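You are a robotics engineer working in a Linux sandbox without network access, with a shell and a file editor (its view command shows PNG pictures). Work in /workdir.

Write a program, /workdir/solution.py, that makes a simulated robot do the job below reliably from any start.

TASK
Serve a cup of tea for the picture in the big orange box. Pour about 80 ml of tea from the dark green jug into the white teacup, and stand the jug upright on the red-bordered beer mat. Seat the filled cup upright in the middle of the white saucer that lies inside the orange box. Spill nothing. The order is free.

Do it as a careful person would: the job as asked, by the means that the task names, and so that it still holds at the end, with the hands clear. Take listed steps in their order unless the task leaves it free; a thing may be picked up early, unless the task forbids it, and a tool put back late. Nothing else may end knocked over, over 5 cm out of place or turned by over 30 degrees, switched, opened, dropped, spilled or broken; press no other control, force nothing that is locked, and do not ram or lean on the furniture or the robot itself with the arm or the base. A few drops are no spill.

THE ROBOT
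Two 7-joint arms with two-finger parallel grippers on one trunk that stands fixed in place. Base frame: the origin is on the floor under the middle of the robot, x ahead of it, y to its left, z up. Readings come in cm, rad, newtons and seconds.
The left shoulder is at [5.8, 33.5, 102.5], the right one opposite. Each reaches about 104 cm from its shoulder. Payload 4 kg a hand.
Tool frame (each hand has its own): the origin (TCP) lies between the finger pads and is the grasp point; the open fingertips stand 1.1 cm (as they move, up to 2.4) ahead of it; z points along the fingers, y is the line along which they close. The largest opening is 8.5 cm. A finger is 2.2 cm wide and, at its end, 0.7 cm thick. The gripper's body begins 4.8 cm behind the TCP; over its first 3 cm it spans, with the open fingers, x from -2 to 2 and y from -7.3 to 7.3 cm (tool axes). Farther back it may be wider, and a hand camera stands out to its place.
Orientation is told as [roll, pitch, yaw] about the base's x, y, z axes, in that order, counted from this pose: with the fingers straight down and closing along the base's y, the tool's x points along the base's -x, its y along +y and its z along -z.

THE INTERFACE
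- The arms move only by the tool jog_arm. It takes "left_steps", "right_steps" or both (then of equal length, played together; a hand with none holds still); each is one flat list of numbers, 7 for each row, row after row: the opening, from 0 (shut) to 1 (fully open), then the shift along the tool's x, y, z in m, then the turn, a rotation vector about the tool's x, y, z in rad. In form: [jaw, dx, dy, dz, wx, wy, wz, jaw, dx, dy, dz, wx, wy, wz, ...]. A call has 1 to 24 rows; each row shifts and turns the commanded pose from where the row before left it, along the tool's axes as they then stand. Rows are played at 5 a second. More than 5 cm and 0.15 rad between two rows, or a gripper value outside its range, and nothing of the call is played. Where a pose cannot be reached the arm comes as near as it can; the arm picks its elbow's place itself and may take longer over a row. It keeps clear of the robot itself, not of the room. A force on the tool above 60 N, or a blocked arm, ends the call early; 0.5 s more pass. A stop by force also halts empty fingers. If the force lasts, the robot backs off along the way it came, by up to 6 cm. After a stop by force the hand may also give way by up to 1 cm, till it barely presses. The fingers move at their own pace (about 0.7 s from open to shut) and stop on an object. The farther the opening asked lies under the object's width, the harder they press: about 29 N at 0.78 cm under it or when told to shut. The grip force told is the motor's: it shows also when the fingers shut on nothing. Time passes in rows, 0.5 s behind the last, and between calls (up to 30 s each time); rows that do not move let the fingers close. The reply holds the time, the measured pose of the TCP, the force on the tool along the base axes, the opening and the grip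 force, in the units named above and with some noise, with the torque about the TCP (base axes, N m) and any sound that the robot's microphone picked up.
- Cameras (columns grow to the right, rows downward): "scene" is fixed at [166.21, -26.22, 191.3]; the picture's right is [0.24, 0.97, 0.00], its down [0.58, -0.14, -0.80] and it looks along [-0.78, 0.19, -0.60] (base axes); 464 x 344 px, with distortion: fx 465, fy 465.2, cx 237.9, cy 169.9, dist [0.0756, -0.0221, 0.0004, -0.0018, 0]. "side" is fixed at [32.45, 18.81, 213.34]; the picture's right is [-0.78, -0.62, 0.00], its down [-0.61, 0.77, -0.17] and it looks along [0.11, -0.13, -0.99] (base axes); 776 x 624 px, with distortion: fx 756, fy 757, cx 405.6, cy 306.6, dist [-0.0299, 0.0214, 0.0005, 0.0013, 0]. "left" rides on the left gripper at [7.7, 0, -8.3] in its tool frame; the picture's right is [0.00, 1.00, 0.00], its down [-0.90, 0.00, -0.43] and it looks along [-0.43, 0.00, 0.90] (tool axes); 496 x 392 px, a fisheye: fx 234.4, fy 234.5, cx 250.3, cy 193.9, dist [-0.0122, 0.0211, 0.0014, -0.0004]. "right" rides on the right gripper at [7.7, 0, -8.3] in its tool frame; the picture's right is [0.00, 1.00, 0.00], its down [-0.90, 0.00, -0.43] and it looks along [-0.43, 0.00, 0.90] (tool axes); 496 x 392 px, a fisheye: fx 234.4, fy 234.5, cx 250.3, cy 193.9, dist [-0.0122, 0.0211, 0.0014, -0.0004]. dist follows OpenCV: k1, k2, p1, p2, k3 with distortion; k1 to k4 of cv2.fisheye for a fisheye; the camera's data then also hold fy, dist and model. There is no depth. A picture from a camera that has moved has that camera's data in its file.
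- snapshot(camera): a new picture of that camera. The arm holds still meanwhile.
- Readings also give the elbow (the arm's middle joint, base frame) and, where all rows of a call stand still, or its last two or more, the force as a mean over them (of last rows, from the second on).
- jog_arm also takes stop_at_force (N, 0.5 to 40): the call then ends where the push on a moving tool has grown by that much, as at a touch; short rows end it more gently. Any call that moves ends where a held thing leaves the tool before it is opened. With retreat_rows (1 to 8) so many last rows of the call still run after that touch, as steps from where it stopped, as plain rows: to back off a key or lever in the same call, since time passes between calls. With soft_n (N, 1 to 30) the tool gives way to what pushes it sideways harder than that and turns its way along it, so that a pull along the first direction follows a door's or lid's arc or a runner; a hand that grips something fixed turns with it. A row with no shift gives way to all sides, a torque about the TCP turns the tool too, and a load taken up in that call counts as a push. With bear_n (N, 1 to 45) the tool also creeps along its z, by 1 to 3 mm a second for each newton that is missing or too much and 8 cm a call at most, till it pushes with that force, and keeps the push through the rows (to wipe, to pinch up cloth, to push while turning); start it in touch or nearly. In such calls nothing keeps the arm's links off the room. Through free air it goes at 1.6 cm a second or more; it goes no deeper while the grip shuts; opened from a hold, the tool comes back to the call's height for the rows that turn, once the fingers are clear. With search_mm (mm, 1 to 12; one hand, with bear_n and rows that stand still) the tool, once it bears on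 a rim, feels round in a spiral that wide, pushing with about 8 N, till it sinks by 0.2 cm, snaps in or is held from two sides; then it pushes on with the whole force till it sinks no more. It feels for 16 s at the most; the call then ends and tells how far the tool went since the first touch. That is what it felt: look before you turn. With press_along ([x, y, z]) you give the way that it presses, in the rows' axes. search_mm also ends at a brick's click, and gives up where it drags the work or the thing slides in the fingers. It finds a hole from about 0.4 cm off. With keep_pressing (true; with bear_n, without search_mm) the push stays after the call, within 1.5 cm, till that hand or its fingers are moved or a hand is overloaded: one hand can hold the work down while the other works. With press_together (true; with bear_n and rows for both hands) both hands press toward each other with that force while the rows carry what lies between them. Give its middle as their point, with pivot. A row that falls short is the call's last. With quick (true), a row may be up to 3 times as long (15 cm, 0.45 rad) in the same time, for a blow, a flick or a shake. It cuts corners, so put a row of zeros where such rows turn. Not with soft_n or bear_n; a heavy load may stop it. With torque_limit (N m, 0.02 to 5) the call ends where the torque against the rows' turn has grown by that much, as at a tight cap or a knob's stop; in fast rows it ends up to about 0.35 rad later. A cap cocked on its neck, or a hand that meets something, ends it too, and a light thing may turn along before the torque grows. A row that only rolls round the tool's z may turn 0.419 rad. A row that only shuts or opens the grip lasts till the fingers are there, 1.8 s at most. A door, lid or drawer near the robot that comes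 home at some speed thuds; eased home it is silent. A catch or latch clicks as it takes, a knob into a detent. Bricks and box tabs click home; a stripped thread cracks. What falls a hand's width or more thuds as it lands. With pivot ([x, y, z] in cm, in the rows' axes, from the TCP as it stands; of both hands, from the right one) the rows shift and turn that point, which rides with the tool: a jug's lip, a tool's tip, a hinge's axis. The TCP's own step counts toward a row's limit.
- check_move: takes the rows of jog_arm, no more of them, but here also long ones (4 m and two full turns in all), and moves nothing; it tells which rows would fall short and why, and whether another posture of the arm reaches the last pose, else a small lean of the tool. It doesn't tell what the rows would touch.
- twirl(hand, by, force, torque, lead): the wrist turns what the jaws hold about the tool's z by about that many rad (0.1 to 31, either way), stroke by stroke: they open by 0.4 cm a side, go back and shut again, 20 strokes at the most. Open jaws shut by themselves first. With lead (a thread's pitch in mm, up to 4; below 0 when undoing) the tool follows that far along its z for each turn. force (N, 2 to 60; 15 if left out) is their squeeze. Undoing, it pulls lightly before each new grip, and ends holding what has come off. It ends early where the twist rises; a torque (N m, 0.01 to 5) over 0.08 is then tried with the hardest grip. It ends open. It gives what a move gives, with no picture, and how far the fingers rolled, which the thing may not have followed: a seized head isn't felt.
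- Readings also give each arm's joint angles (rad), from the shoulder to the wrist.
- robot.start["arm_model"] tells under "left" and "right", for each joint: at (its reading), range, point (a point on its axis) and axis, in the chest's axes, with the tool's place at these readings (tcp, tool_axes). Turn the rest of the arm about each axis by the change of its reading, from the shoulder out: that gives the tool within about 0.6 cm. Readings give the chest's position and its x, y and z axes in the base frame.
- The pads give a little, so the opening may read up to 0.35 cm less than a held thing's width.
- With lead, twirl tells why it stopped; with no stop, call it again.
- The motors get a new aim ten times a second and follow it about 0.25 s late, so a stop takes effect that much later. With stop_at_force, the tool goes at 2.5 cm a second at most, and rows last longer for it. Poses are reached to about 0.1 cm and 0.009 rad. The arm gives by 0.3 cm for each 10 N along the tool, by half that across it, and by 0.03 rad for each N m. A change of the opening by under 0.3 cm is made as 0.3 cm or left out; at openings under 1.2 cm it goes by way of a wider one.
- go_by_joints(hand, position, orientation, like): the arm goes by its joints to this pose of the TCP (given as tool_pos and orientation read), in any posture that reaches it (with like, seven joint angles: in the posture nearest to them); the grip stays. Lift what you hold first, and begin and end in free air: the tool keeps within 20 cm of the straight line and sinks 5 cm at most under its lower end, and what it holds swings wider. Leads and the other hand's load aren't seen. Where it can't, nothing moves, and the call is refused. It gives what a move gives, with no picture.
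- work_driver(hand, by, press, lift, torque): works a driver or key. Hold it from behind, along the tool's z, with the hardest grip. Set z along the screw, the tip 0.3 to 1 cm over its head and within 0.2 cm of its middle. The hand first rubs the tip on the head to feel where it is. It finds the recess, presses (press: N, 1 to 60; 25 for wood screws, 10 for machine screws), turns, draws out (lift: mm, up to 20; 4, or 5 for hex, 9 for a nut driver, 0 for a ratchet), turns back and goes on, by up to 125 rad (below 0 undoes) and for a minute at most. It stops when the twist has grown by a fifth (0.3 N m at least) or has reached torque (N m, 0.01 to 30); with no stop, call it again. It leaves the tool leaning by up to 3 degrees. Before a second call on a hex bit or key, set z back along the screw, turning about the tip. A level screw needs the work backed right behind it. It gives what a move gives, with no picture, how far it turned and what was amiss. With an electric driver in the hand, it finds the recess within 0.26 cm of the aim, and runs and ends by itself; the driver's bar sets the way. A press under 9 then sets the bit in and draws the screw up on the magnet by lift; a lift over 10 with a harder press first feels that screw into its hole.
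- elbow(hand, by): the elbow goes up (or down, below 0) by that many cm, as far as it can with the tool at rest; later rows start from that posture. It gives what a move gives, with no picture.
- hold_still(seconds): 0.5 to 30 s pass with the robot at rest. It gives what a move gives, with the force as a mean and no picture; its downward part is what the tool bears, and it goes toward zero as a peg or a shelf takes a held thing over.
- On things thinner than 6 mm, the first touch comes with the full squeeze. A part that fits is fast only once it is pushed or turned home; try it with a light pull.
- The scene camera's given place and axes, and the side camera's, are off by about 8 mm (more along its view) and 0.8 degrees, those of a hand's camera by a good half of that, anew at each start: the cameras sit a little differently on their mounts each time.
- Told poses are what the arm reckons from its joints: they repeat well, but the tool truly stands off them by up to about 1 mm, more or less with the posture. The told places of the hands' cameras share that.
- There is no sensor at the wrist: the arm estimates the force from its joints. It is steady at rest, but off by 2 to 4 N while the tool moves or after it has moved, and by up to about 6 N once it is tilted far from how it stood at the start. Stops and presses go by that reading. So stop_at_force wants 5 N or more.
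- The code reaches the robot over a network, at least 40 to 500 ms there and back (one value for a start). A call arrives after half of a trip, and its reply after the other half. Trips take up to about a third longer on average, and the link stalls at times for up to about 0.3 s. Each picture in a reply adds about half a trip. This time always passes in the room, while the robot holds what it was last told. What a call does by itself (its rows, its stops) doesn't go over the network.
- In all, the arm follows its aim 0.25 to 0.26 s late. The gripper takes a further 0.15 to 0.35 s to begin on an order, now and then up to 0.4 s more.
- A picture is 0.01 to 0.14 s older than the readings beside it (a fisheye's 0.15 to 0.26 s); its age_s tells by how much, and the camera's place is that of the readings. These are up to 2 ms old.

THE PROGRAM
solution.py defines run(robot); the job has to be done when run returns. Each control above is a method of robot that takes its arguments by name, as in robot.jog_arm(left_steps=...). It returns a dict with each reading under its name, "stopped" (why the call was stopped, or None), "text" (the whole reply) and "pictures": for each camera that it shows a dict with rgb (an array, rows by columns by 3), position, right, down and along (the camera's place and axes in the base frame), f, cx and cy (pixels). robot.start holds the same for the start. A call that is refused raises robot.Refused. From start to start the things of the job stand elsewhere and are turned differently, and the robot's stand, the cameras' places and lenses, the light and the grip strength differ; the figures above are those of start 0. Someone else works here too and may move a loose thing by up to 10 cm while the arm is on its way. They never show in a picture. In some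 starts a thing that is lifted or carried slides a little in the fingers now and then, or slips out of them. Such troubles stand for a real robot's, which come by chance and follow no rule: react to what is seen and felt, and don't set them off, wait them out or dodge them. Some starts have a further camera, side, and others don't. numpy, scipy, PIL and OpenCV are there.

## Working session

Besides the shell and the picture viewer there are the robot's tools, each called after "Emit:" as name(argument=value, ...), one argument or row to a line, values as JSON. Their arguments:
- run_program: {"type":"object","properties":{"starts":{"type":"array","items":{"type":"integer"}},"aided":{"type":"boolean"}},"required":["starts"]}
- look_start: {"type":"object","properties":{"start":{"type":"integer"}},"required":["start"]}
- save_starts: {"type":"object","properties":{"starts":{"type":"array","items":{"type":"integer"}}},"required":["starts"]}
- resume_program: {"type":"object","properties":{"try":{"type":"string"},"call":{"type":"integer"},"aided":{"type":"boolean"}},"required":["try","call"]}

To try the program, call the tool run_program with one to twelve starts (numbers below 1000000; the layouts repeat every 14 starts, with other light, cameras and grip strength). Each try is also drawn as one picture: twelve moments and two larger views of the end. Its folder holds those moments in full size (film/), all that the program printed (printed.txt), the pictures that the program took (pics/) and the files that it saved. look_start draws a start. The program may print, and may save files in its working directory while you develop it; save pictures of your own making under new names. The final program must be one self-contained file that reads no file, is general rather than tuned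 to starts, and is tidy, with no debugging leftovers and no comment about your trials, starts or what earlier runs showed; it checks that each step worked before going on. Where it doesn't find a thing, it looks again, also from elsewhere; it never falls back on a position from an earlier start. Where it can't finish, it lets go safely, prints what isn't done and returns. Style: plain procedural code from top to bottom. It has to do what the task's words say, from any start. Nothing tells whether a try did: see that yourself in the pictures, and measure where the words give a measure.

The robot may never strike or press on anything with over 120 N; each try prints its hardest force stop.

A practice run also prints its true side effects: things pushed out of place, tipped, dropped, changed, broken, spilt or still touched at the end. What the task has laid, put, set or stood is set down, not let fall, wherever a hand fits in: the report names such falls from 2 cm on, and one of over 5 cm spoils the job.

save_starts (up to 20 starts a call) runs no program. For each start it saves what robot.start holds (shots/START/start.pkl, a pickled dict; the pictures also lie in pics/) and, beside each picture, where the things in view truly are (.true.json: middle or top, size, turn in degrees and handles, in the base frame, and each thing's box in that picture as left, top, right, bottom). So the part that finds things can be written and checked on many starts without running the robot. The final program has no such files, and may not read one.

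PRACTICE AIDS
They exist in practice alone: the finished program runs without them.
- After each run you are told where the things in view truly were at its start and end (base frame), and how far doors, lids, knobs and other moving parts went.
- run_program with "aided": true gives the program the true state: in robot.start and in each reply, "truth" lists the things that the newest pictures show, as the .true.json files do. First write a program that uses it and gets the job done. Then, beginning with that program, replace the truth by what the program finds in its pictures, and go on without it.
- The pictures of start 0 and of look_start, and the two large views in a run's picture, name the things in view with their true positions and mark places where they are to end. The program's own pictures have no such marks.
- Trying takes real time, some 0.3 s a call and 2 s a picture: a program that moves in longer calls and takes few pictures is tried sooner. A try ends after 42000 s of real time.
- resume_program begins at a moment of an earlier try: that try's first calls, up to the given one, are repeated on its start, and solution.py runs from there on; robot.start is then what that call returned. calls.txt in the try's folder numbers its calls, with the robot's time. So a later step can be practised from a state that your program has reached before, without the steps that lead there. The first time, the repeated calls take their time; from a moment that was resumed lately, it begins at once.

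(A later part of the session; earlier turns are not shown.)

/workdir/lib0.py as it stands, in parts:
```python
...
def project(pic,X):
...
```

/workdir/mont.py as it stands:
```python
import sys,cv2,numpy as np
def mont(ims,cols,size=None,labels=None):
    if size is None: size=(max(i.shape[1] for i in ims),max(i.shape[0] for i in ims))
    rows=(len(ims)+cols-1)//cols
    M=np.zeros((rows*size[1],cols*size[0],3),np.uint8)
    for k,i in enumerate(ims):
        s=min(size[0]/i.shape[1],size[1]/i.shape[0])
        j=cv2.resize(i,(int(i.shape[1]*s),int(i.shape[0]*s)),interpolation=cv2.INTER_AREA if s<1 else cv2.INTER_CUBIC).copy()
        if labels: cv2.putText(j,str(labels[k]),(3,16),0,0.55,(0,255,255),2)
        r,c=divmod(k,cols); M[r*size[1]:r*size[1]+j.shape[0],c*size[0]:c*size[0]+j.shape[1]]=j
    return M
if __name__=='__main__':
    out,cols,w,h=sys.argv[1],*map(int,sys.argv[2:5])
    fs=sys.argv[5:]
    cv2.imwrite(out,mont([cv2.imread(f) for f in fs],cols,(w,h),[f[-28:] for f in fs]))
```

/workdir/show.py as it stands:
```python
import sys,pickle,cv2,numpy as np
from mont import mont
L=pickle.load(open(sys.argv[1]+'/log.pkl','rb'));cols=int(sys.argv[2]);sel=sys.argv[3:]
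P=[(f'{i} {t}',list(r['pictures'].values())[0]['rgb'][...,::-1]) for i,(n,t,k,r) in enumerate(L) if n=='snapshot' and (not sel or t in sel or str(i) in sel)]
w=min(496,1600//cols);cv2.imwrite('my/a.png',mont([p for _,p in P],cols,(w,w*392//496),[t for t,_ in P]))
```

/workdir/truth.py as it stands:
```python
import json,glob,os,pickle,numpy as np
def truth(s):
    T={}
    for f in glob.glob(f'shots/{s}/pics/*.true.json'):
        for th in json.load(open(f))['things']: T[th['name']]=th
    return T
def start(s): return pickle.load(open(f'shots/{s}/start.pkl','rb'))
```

```bash
cd /workdir; grep -v jog_arm runs/011_start7/printed.txt | cut -c1-170 | head -50; python3 show.py runs/011_start7 6
```

```text
[[65.85 39.86 94.   -2.69  0.  ]
 [65.85 39.86 95.5  -2.69  0.  ]
 [59.24 27.22 95.5  -4.19  0.  ]
 [52.63 14.58 95.5  -5.69  0.  ]
 [56.92 11.24 95.6  -5.39  0.  ]
 [61.2   7.9  95.7  -5.09  0.  ]
 [61.2   7.9  94.2  -5.09  0.  ]] 2.1880341247996906
q err [ 0.01  0.    0.01  0.   -0.    0.    0.  ]
jug standoff 21.6 w 8.52 F [0.3, -2.0, -1.2] 0.0 [('jug', [64.5, 39.2, 98.3], -154.0, 0, {}), ('cup', [45.8, 7.9, 97.1], -56.0, 0, {})]
jug near 23.8 w 8.52 F [0.4, -0.6, -1.4] 0.0 [('jug', [64.5, 39.2, 98.3], -154.0, 0, {}), ('cup', [45.8, 7.9, 97.1], -56.0, 0, {})]
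jug at 26.9 w 8.52 F [0.3, -0.3, -1.2] 0.0 [('jug', [64.5, 39.2, 98.3], -154.0, 0, {}), ('cup', [45.8, 7.9, 97.1], -56.0, 0, {})]
jug gripped 29.9 w 6.56 F [-0.3, -1.1, -1.7] 38.0 [('jug', [64.5, 39.2, 98.3], -154.0, 0, {}), ('cup', [45.8, 7.9, 97.1], -56.0, 0, {})]
jug lifted 31.8 w 6.56 F [-0.2, -0.1, -4.3] 38.0 [('jug', [64.5, 39.2, 99.8], -154.0, 0, {}), ('cup', [45.8, 7.9, 97.1], -56.0, 0, {})]
beside 46.0 w 6.56 F [-0.1, -0.6, -2.4] 37.6 [('jug', [53.8, 15.3, 99.9], 35.0, 1, {}), ('cup', [45.8, 7.9, 97.1], -56.0, 0, {})]
tip 15 49.0 w 6.56 F [0.2, -0.5, -2.9] 37.7 [('jug', [52.9, 14.7, 101.8], 34.0, 15, {}), ('cup', [45.8, 7.9, 97.1], -56.0, 0, {})]
tip 25 51.5 w 6.56 F [-0.4, 0.5, -2.9] 37.5 [('jug', [52.3, 14.3, 102.7], 35.0, 25, {}), ('cup', [45.8, 7.9, 97.1], -56.0, 0, {})]
tip 30 53.5 w 6.56 F [-1.2, -0.3, -2.5] 37.5 [('jug', [52.0, 14.1, 103.2], 34.0, 30, {}), ('cup', [45.8, 7.9, 97.1], -56.0, 0, {})]
tip 35 56.2 w 6.52 F [0.1, -0.4, -2.6] 37.4 [('jug', [52.0, 14.0, 103.6], 34.0, 35, {}), ('cup', [45.8, 7.9, 97.1], -56.0, 0, {})]
tip 35 later 59.6 w 6.52 F [0.1, -0.6, -2.7] 37.7 [('jug', [52.0, 14.0, 103.6], 34.0, 35, {}), ('cup', [45.8, 7.9, 97.1], -56.0, 0, {})]
tip 40 62.3 w 6.52 F [0.2, -1.1, -3.1] 37.0 [('jug', [51.9, 14.0, 103.7], 35.0, 40, {}), ('cup', [45.8, 7.9, 97.1], -56.0, 0, {})]
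tip 40 later 65.6 w 6.52 F [0.3, -0.8, -3.1] 37.7 [('jug', [51.9, 14.0, 103.7], 35.0, 40, {}), ('cup', [45.8, 7.9, 97.1], -56.0, 0, {})]
tip 45 68.4 w 6.52 F [-0.2, -0.2, -3.5] 37.7 [('jug', [51.8, 13.9, 104.1], 35.0, 45, {}), ('cup', [45.8, 7.9, 97.1], -56.0, 0, {})]
tip 45 later 71.8 w 6.52 F [0.0, -0.1, -3.8] 37.0 [('jug', [51.8, 13.9, 104.1], 35.0, 45, {}), ('cup', [45.8, 7.9, 97.1], -56.0, 0, {})]
tip 50 74.5 w 6.52 F [-1.0, -1.2, -2.5] 37.5 [('jug', [51.7, 13.8, 104.5], 35.0, 50, {}), ('cup', [45.8, 7.9, 97.1], -56.0, 0, {})]
tip 50 later 77.8 w 6.52 F [-1.3, -0.6, -3.2] 37.8 [('jug', [51.6, 13.8, 104.5], 35.0, 50, {}), ('cup', [45.8, 7.9, 97.1], -56.0, 0, {})]
tip 54 80.4 w 6.52 F [-0.6, -0.1, -2.1] 37.6 [('jug', [51.6, 13.8, 104.7], 35.0, 54, {}), ('cup', [45.8, 7.9, 97.1], -56.0, 0, {})]
tip 54 later 83.7 w 6.52 F [-0.5, -0.1, -2.3] 37.7 [('jug', [51.6, 13.8, 104.7], 35.0, 54, {}), ('cup', [45.8, 7.9, 97.1], -56.0, 0, {})]
tip 58 86.3 w 6.52 F [-0.3, -0.3, -3.1] 37.3 [('jug', [51.4, 13.7, 105.0], 35.0, 58, {}), ('cup', [45.8, 7.9, 97.1], -56.0, 0, {})]
tip 58 later 89.6 w 6.52 F [0.2, -0.5, -3.1] 37.6 [('jug', [51.4, 13.7, 105.0], 35.0, 58, {}), ('cup', [45.8, 7.9, 97.1], -56.0, 0, {})]
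tip 62 92.2 w 6.52 F [0.1, 0.3, -3.1] 37.6 [('jug', [51.2, 13.6, 105.3], 35.0, 62, {}), ('cup', [45.8, 7.9, 97.1], -56.0, 0, {})]
tip 62 later 95.5 w 6.52 F [-0.3, 0.1, -3.4] 37.7 [('jug', [51.2, 13.6, 105.3], 35.0, 62, {}), ('cup', [45.8, 7.9, 97.1], -56.0, 0, {})]
tip 66 98.0 w 6.52 F [-0.1, -0.8, -2.5] 37.7 [('jug', [51.1, 13.5, 105.6], 35.0, 66, {}), ('cup', [45.8, 7.9, 97.1], -56.0, 0, {})]
tip 66 later 101.4 w 6.52 F [-0.1, -0.6, -2.3] 37.0 [('jug', [51.1, 13.5, 105.6], 35.0, 66, {}), ('cup', [45.8, 7.9, 97.1], -56.0, 0, {})]
tip 70 103.9 w 6.52 F [0.6, -0.5, -1.6] 37.6 [('jug', [50.8, 13.3, 105.9], 35.0, 70, {}), ('cup', [45.8, 7.9, 97.1], -56.0, 0, {})]
tip 70 later 107.3 w 6.52 F [0.6, -0.7, -1.7] 37.6 [('jug', [50.8, 13.3, 105.9], 35.0, 70, {}), ('cup', [45.8, 7.9, 97.1], -56.0, 0, {})]
scene 107.3 w 6.52 F [0.6, -0.7, -1.7] 37.6 [('jug', [50.8, 13.3, 105.9], 35.0, 70, {}), ('cup', [45.8, 7.9, 97.1], -56.0, 0, {})]
side 107.3 w 6.52 F [0.6, -0.7, -1.7] 37.6 [('jug', [50.8, 13.3, 105.9], 35.0, 70, {}), ('cup', [45.8, 7.9, 97.1], -56.0, 0, {})]
righted 114.5 w 6.52 F [-0.6, -0.3, -1.5] 37.5 [('jug', [53.8, 15.2, 99.9], 34.0, 1, {}), ('cup', [45.8, 7.9, 97.1], -56.0, 0, {})]
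jug above 118.4 w 6.52 F [-0.1, -0.2, -1.1] 36.6 [('jug', [61.7, 9.3, 100.0], 69.0, 1, {}), ('cup', [45.8, 7.9, 97.1], -56.0, 0, {})]
down stopped in row 13 (left hand): the force on the tool changed by as much as was asked; the commanded pose now lies on the row's line, as far along as the tool got -0.
jug down 123.4 w 6.52 F [0.2, -0.3, 1.1] 37.2 [('jug', [61.7, 9.1, 98.5], 69.0, 0, {}), ('cup', [45.8, 7.9, 97.1], -56.0, 0, {})]
jug open 126.2 w 8.48 F [0.2, -0.4, 0.5] 0.0 [('jug', [61.7, 9.2, 98.5], 69.0, 0, {}), ('cup', [45.8, 7.9, 97.1], -56.0, 0, {})]
jug released 129.7 w 8.48 F [-0.7, -0.1, 0.9] 0.0 [('jug', [61.7, 9.2, 98.5], 69.0, 0, {}), ('cup', [45.8, 7.9, 97.1], -56.0, 0, {})]
[[ 44.85   9.31  94.    -0.98   0.  ]
 [ 44.85   9.31  95.5   -0.98   0.  ]
 [ 40.2   13.57  95.5   -1.24   0.  ]
 [ 41.5    7.4   95.5   -1.5    0.  ]
 [ 41.5    7.4  104.3   -1.5    0.  ]
 [ 32.7    0.4  104.3   -1.5    0.  ]
 [ 32.7   -8.6  104.3   -1.5    0.  ]
```

View /workdir/my/a.png

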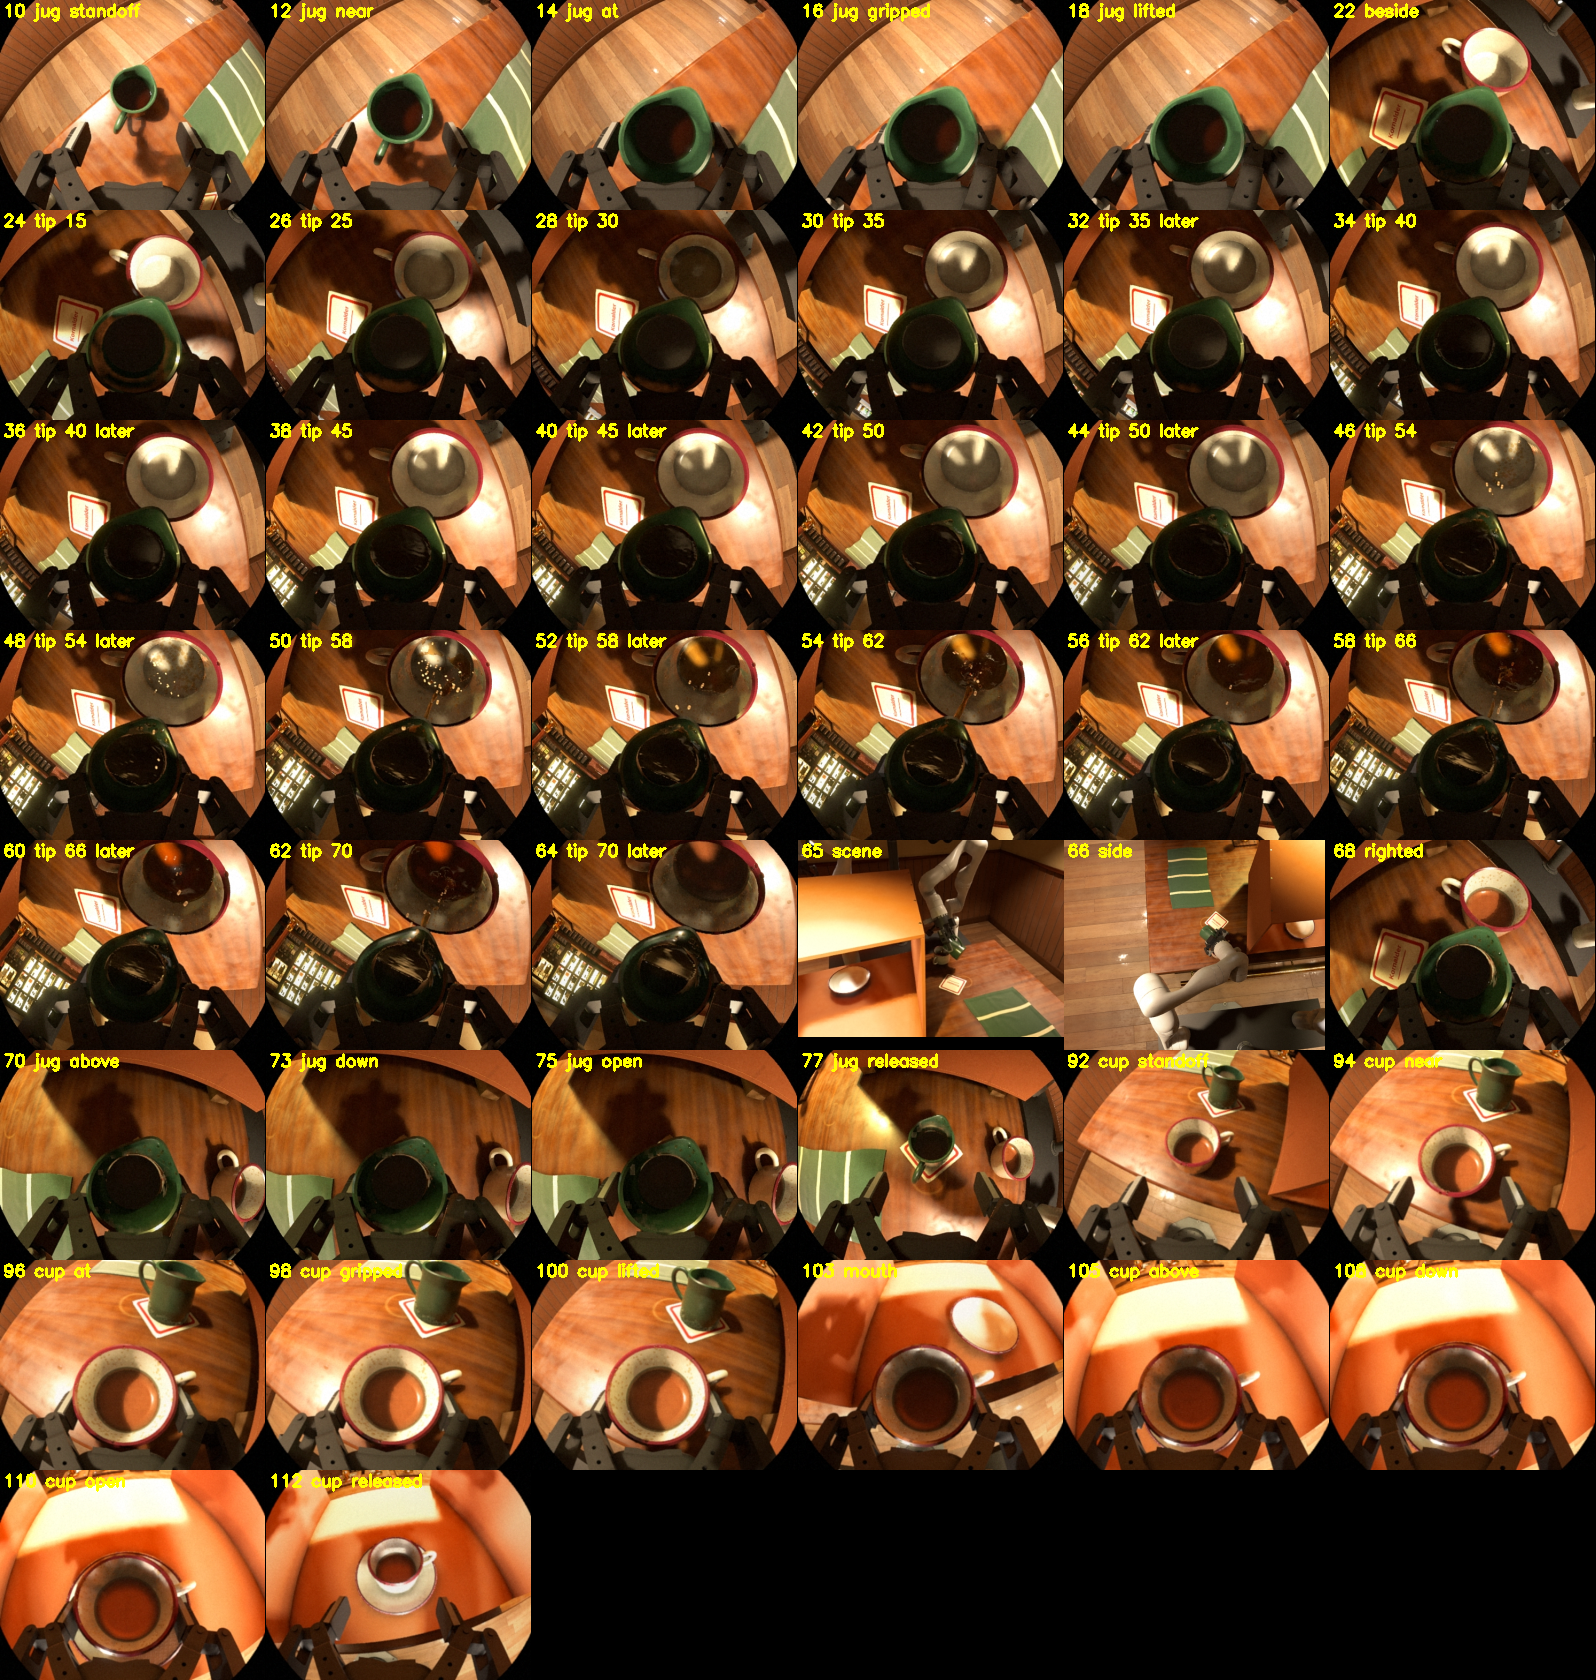

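```bash
cd /workdir
python3 show.py runs/011_start8 6 'beside' 'tip 30' 'tip 45 later' 'tip 50' 'tip 50 later' 'tip 54' 'tip 54 later' 'tip 58' 'tip 58 later' 'tip 62' 'tip 62 later' 'tip 66' 'tip 66 later' 'tip 70' 'tip 70 later' righted 'jug above' 'jug released' 'cup standoff' 'cup near' 'cup at' mouth 'cup above' 'cup released'; cp my/a.png my/b.png; python3 show.py runs/011_start7 3 'tip 58 later' 'tip 62 later' 'tip 66 later' 'tip 70 later' righted 'cup near'
```

```text
(no output)
```

View /workdir/my/b.png

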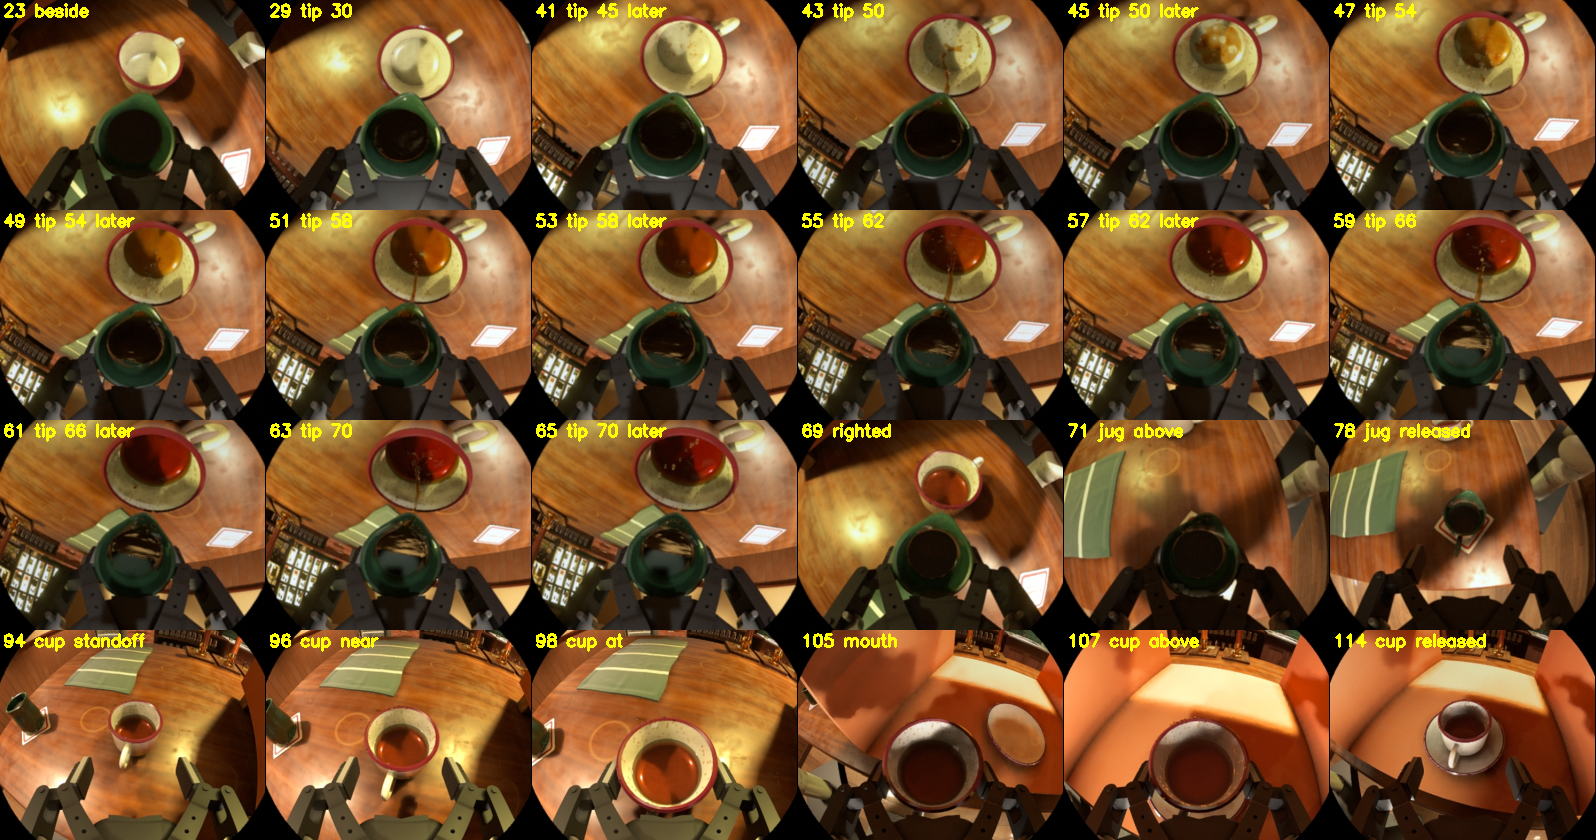

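View /workdir/my/a.png

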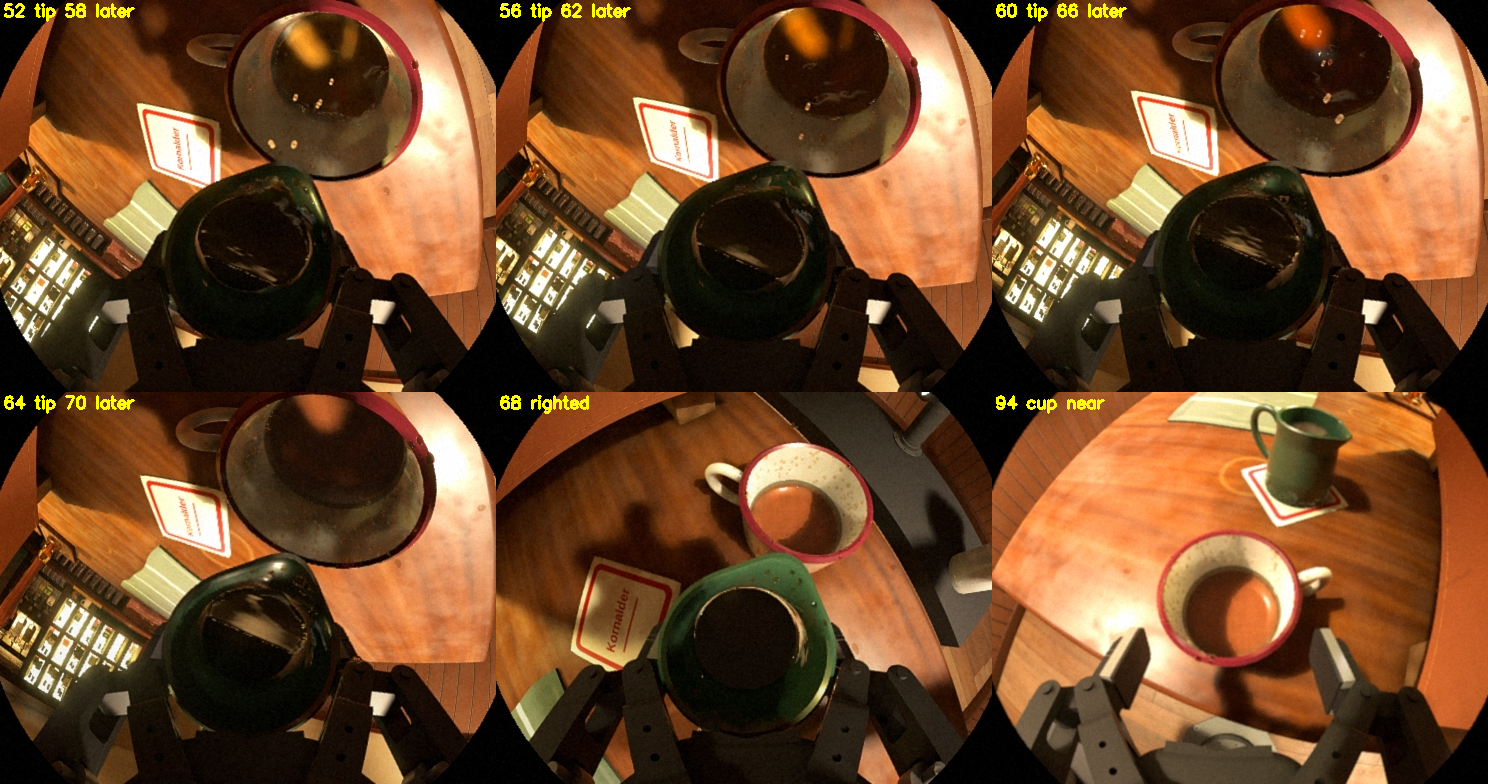

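```bash
cd /workdir; cat > v1.py <<'EOF'
exec(open('lib0.py').read())
from truth import *
from mont import mont
ims=[]
def toolpic(p):
    return dict(p,position=np.array([7.7,0,-8.3]),right=np.array([0,1.,0]),down=np.array([-.902,0,-.431]),along=np.array([-.431,0,.902]))
for s in (0,3,5,7,8,10):
    d=start(s)
    for h in ('left',):
        p=d['pictures'][h];tp=toolpic(p)
        g=(np.clip((p['rgb']/255.)**0.55,0,1)*255).astype(np.uint8)
        im=cv2.resize(g[...,::-1],None,fx=3,fy=3,interpolation=cv2.INTER_CUBIC)
        for sy in (-1,1):
            P=np.array([(1.1,4.26*sy,-2.6),(1.1,4.26*sy,1.1),(-1.1,4.26*sy,1.1),(-1.1,4.26*sy,-2.6),(1.1,4.96*sy,1.1)])
            for u in project(tp,P): cv2.circle(im,tuple(((u+.5)*3-.5).round().astype(int)),3,(0,255,0),-1)
        ims.append(np.hstack([im[600:1050,200:600],im[600:1050,900:1300]]))
        if s==0: print({k:v for k,v in p.items() if k!='rgb'})
cv2.imwrite('my/a.png',mont(ims,2))
for s in range(20):
    if s%14==2: continue
    T=truth(s);print(s,[(n,T[n].get('size')) for n in ('water jug','teacup','beer mat','saucer') if n in T],list(start(s)['pictures']),start(s)['left_tool_pos'],start(s)['right_tool_pos'])
EOF
python3 v1.py | cut -c1-330
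```

```text
{'position': array([ 21.46,  59.29, 129.61]), 'right': array([ 0.,  1., -0.]), 'down': array([ 0.9 , -0.  ,  0.43]), 'along': array([ 0.43, -0.  , -0.9 ]), 'f': 234.4, 'cx': 250.3, 'cy': 193.9, 'fy': 234.5, 'dist': array([-0.01,  0.02,  0.  , -0.  ]), 'model': 'fisheye', 'age_s': 0.256}
0 [('water jug', [10.5, 7.3, 8.6]), ('teacup', [11.4, 8.0, 6.2]), ('beer mat', [9.4, 9.4, 0.2]), ('saucer', [15.0, 14.6, 2.4])] ['scene', 'right', 'left', 'side'] [29.12, 59.26, 121.29] [35.18, -13.35, 121.3]
1 [('water jug', [10.5, 7.3, 8.6]), ('teacup', [11.4, 8.0, 6.2]), ('beer mat', [9.4, 9.4, 0.2]), ('saucer', [15.0, 14.6, 2.4])] ['scene', 'right', 'left', 'side'] [32.55, 18.83, 121.25] [27.84, -56.02, 112.9]
3 [('water jug', [10.5, 7.3, 8.6]), ('teacup', [11.4, 8.0, 6.2]), ('beer mat', [9.4, 9.4, 0.2]), ('saucer', [15.0, 14.6, 2.4])] ['scene', 'right', 'left', 'side'] [31.46, 33.48, 121.28] [37.38, -33.56, 121.34]
4 [('water jug', [10.5, 7.3, 8.6]), ('teacup', [11.4, 8.0, 6.2]), ('beer mat', [9.4, 9.4, 0.2]), ('saucer', [15.0, 14.6, 2.4])] ['scene', 'right', 'left', 'side'] [37.54, -2.47, 121.33] [30.48, -34.39, 121.26]
5 [('water jug', [10.5, 7.3, 8.6]), ('teacup', [11.4, 8.0, 6.2]), ('beer mat', [9.4, 9.4, 0.2]), ('saucer', [15.0, 14.6, 2.4])] ['scene', 'right', 'left', 'side'] [32.03, 56.47, 121.31] [34.84, -14.22, 121.27]
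6 [('water jug', [10.5, 7.3, 8.6]), ('teacup', [11.4, 8.0, 6.2]), ('beer mat', [9.4, 9.4, 0.2]), ('saucer', [15.0, 14.6, 2.4])] ['scene', 'right', 'left', 'side'] [25.83, 27.3, 127.09] [37.34, 4.67, 121.38]
7 [('water jug', [10.5, 7.3, 8.6]), ('teacup', [11.4, 8.0, 6.2]), ('beer mat', [9.4, 9.4, 0.2]), ('saucer', [15.0, 14.6, 2.4])] ['scene', 'right', 'left', 'side'] [28.48, 59.87, 121.29] [35.24, -13.24, 121.27]
8 [('water jug', [10.5, 7.3, 8.6]), ('teacup', [11.4, 8.0, 6.2]), ('beer mat', [9.4, 9.4, 0.2]), ('saucer', [15.0, 14.6, 2.4])] ['scene', 'right', 'left', 'side'] [29.97, 45.33, 121.31] [37.31, 4.57, 121.35]
9 [('water jug', [10.5, 7.3, 8.6]), ('teacup', [11.4, 8.0, 6.2]), ('beer mat', [9.4, 9.4, 0.2]), ('saucer', [15.0, 14.6, 2.4])] ['scene', 'right', 'left', 'side'] [26.06, 27.14, 121.29] [37.43, 4.45, 121.35]
10 [('water jug', [10.5, 7.3, 8.6]), ('teacup', [11.4, 8.0, 6.2]), ('beer mat', [9.4, 9.4, 0.2]), ('saucer', [15.0, 14.6, 2.4])] ['scene', 'right', 'left', 'side'] [26.85, 61.17, 124.62] [37.08, -6.07, 121.28]
11 [('water jug', [10.5, 7.3, 8.6]), ('teacup', [11.4, 8.0, 6.2]), ('beer mat', [9.4, 9.4, 0.2]), ('saucer', [15.0, 14.6, 2.4])] ['scene', 'right', 'left', 'side'] [33.88, 16.16, 123.54] [27.93, -56.01, 112.92]
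12 [('water jug', [10.5, 7.3, 8.6]), ('teacup', [11.4, 8.0, 6.2]), ('beer mat', [9.4, 9.4, 0.2]), ('saucer', [15.0, 14.6, 2.4])] ['scene', 'right', 'left', 'side'] [7.23, 67.59, 121.38] [37.52, 3.05, 121.3]
13 [('water jug', [10.5, 7.3, 8.6]), ('teacup', [11.4, 8.0, 6.2]), ('beer mat', [9.4, 9.4, 0.2]), ('saucer', [15.0, 14.6, 2.4])] ['scene', 'right', 'left', 'side'] [36.94, -7.29, 121.29] [30.69, -34.2, 125.31]
14 [('water jug', [10.5, 7.3, 8.6]), ('teacup', [11.4, 8.0, 6.2]), ('beer mat', [9.4, 9.4, 0.2]), ('saucer', [15.0, 14.6, 2.4])] ['scene', 'right', 'left', 'side'] [29.31, 59.14, 121.3] [35.8, -11.68, 121.36]
15 [('water jug', [10.5, 7.3, 8.6]), ('teacup', [11.4, 8.0, 6.2]), ('beer mat', [9.4, 9.4, 0.2]), ('saucer', [15.0, 14.6, 2.4])] ['scene', 'right', 'left', 'side'] [34.16, 15.62, 121.32] [27.82, -56.03, 112.97]
17 [('water jug', [10.5, 7.3, 8.6]), ('teacup', [11.4, 8.0, 6.2]), ('beer mat', [9.4, 9.4, 0.2]), ('saucer', [15.0, 14.6, 2.4])] ['scene', 'right', 'left', 'side'] [30.9, 34.17, 121.32] [37.4, -33.52, 121.33]
18 [('water jug', [10.5, 7.3, 8.6]), ('teacup', [11.4, 8.0, 6.2]), ('beer mat', [9.4, 9.4, 0.2]), ('saucer', [15.0, 14.6, 2.4])] ['scene', 'right', 'left', 'side'] [37.6, -1.4, 121.32] [31.89, -33.14, 121.35]
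19 [('water jug', [10.5, 7.3, 8.6]), ('teacup', [11.4, 8.0, 6.2]), ('beer mat', [9.4, 9.4, 0.2]), ('saucer', [15.0, 14.6, 2.4])] ['scene', 'right', 'left', 'side'] [31.93, 56.43, 121.34] [33.18, -17.83, 121.28]
```

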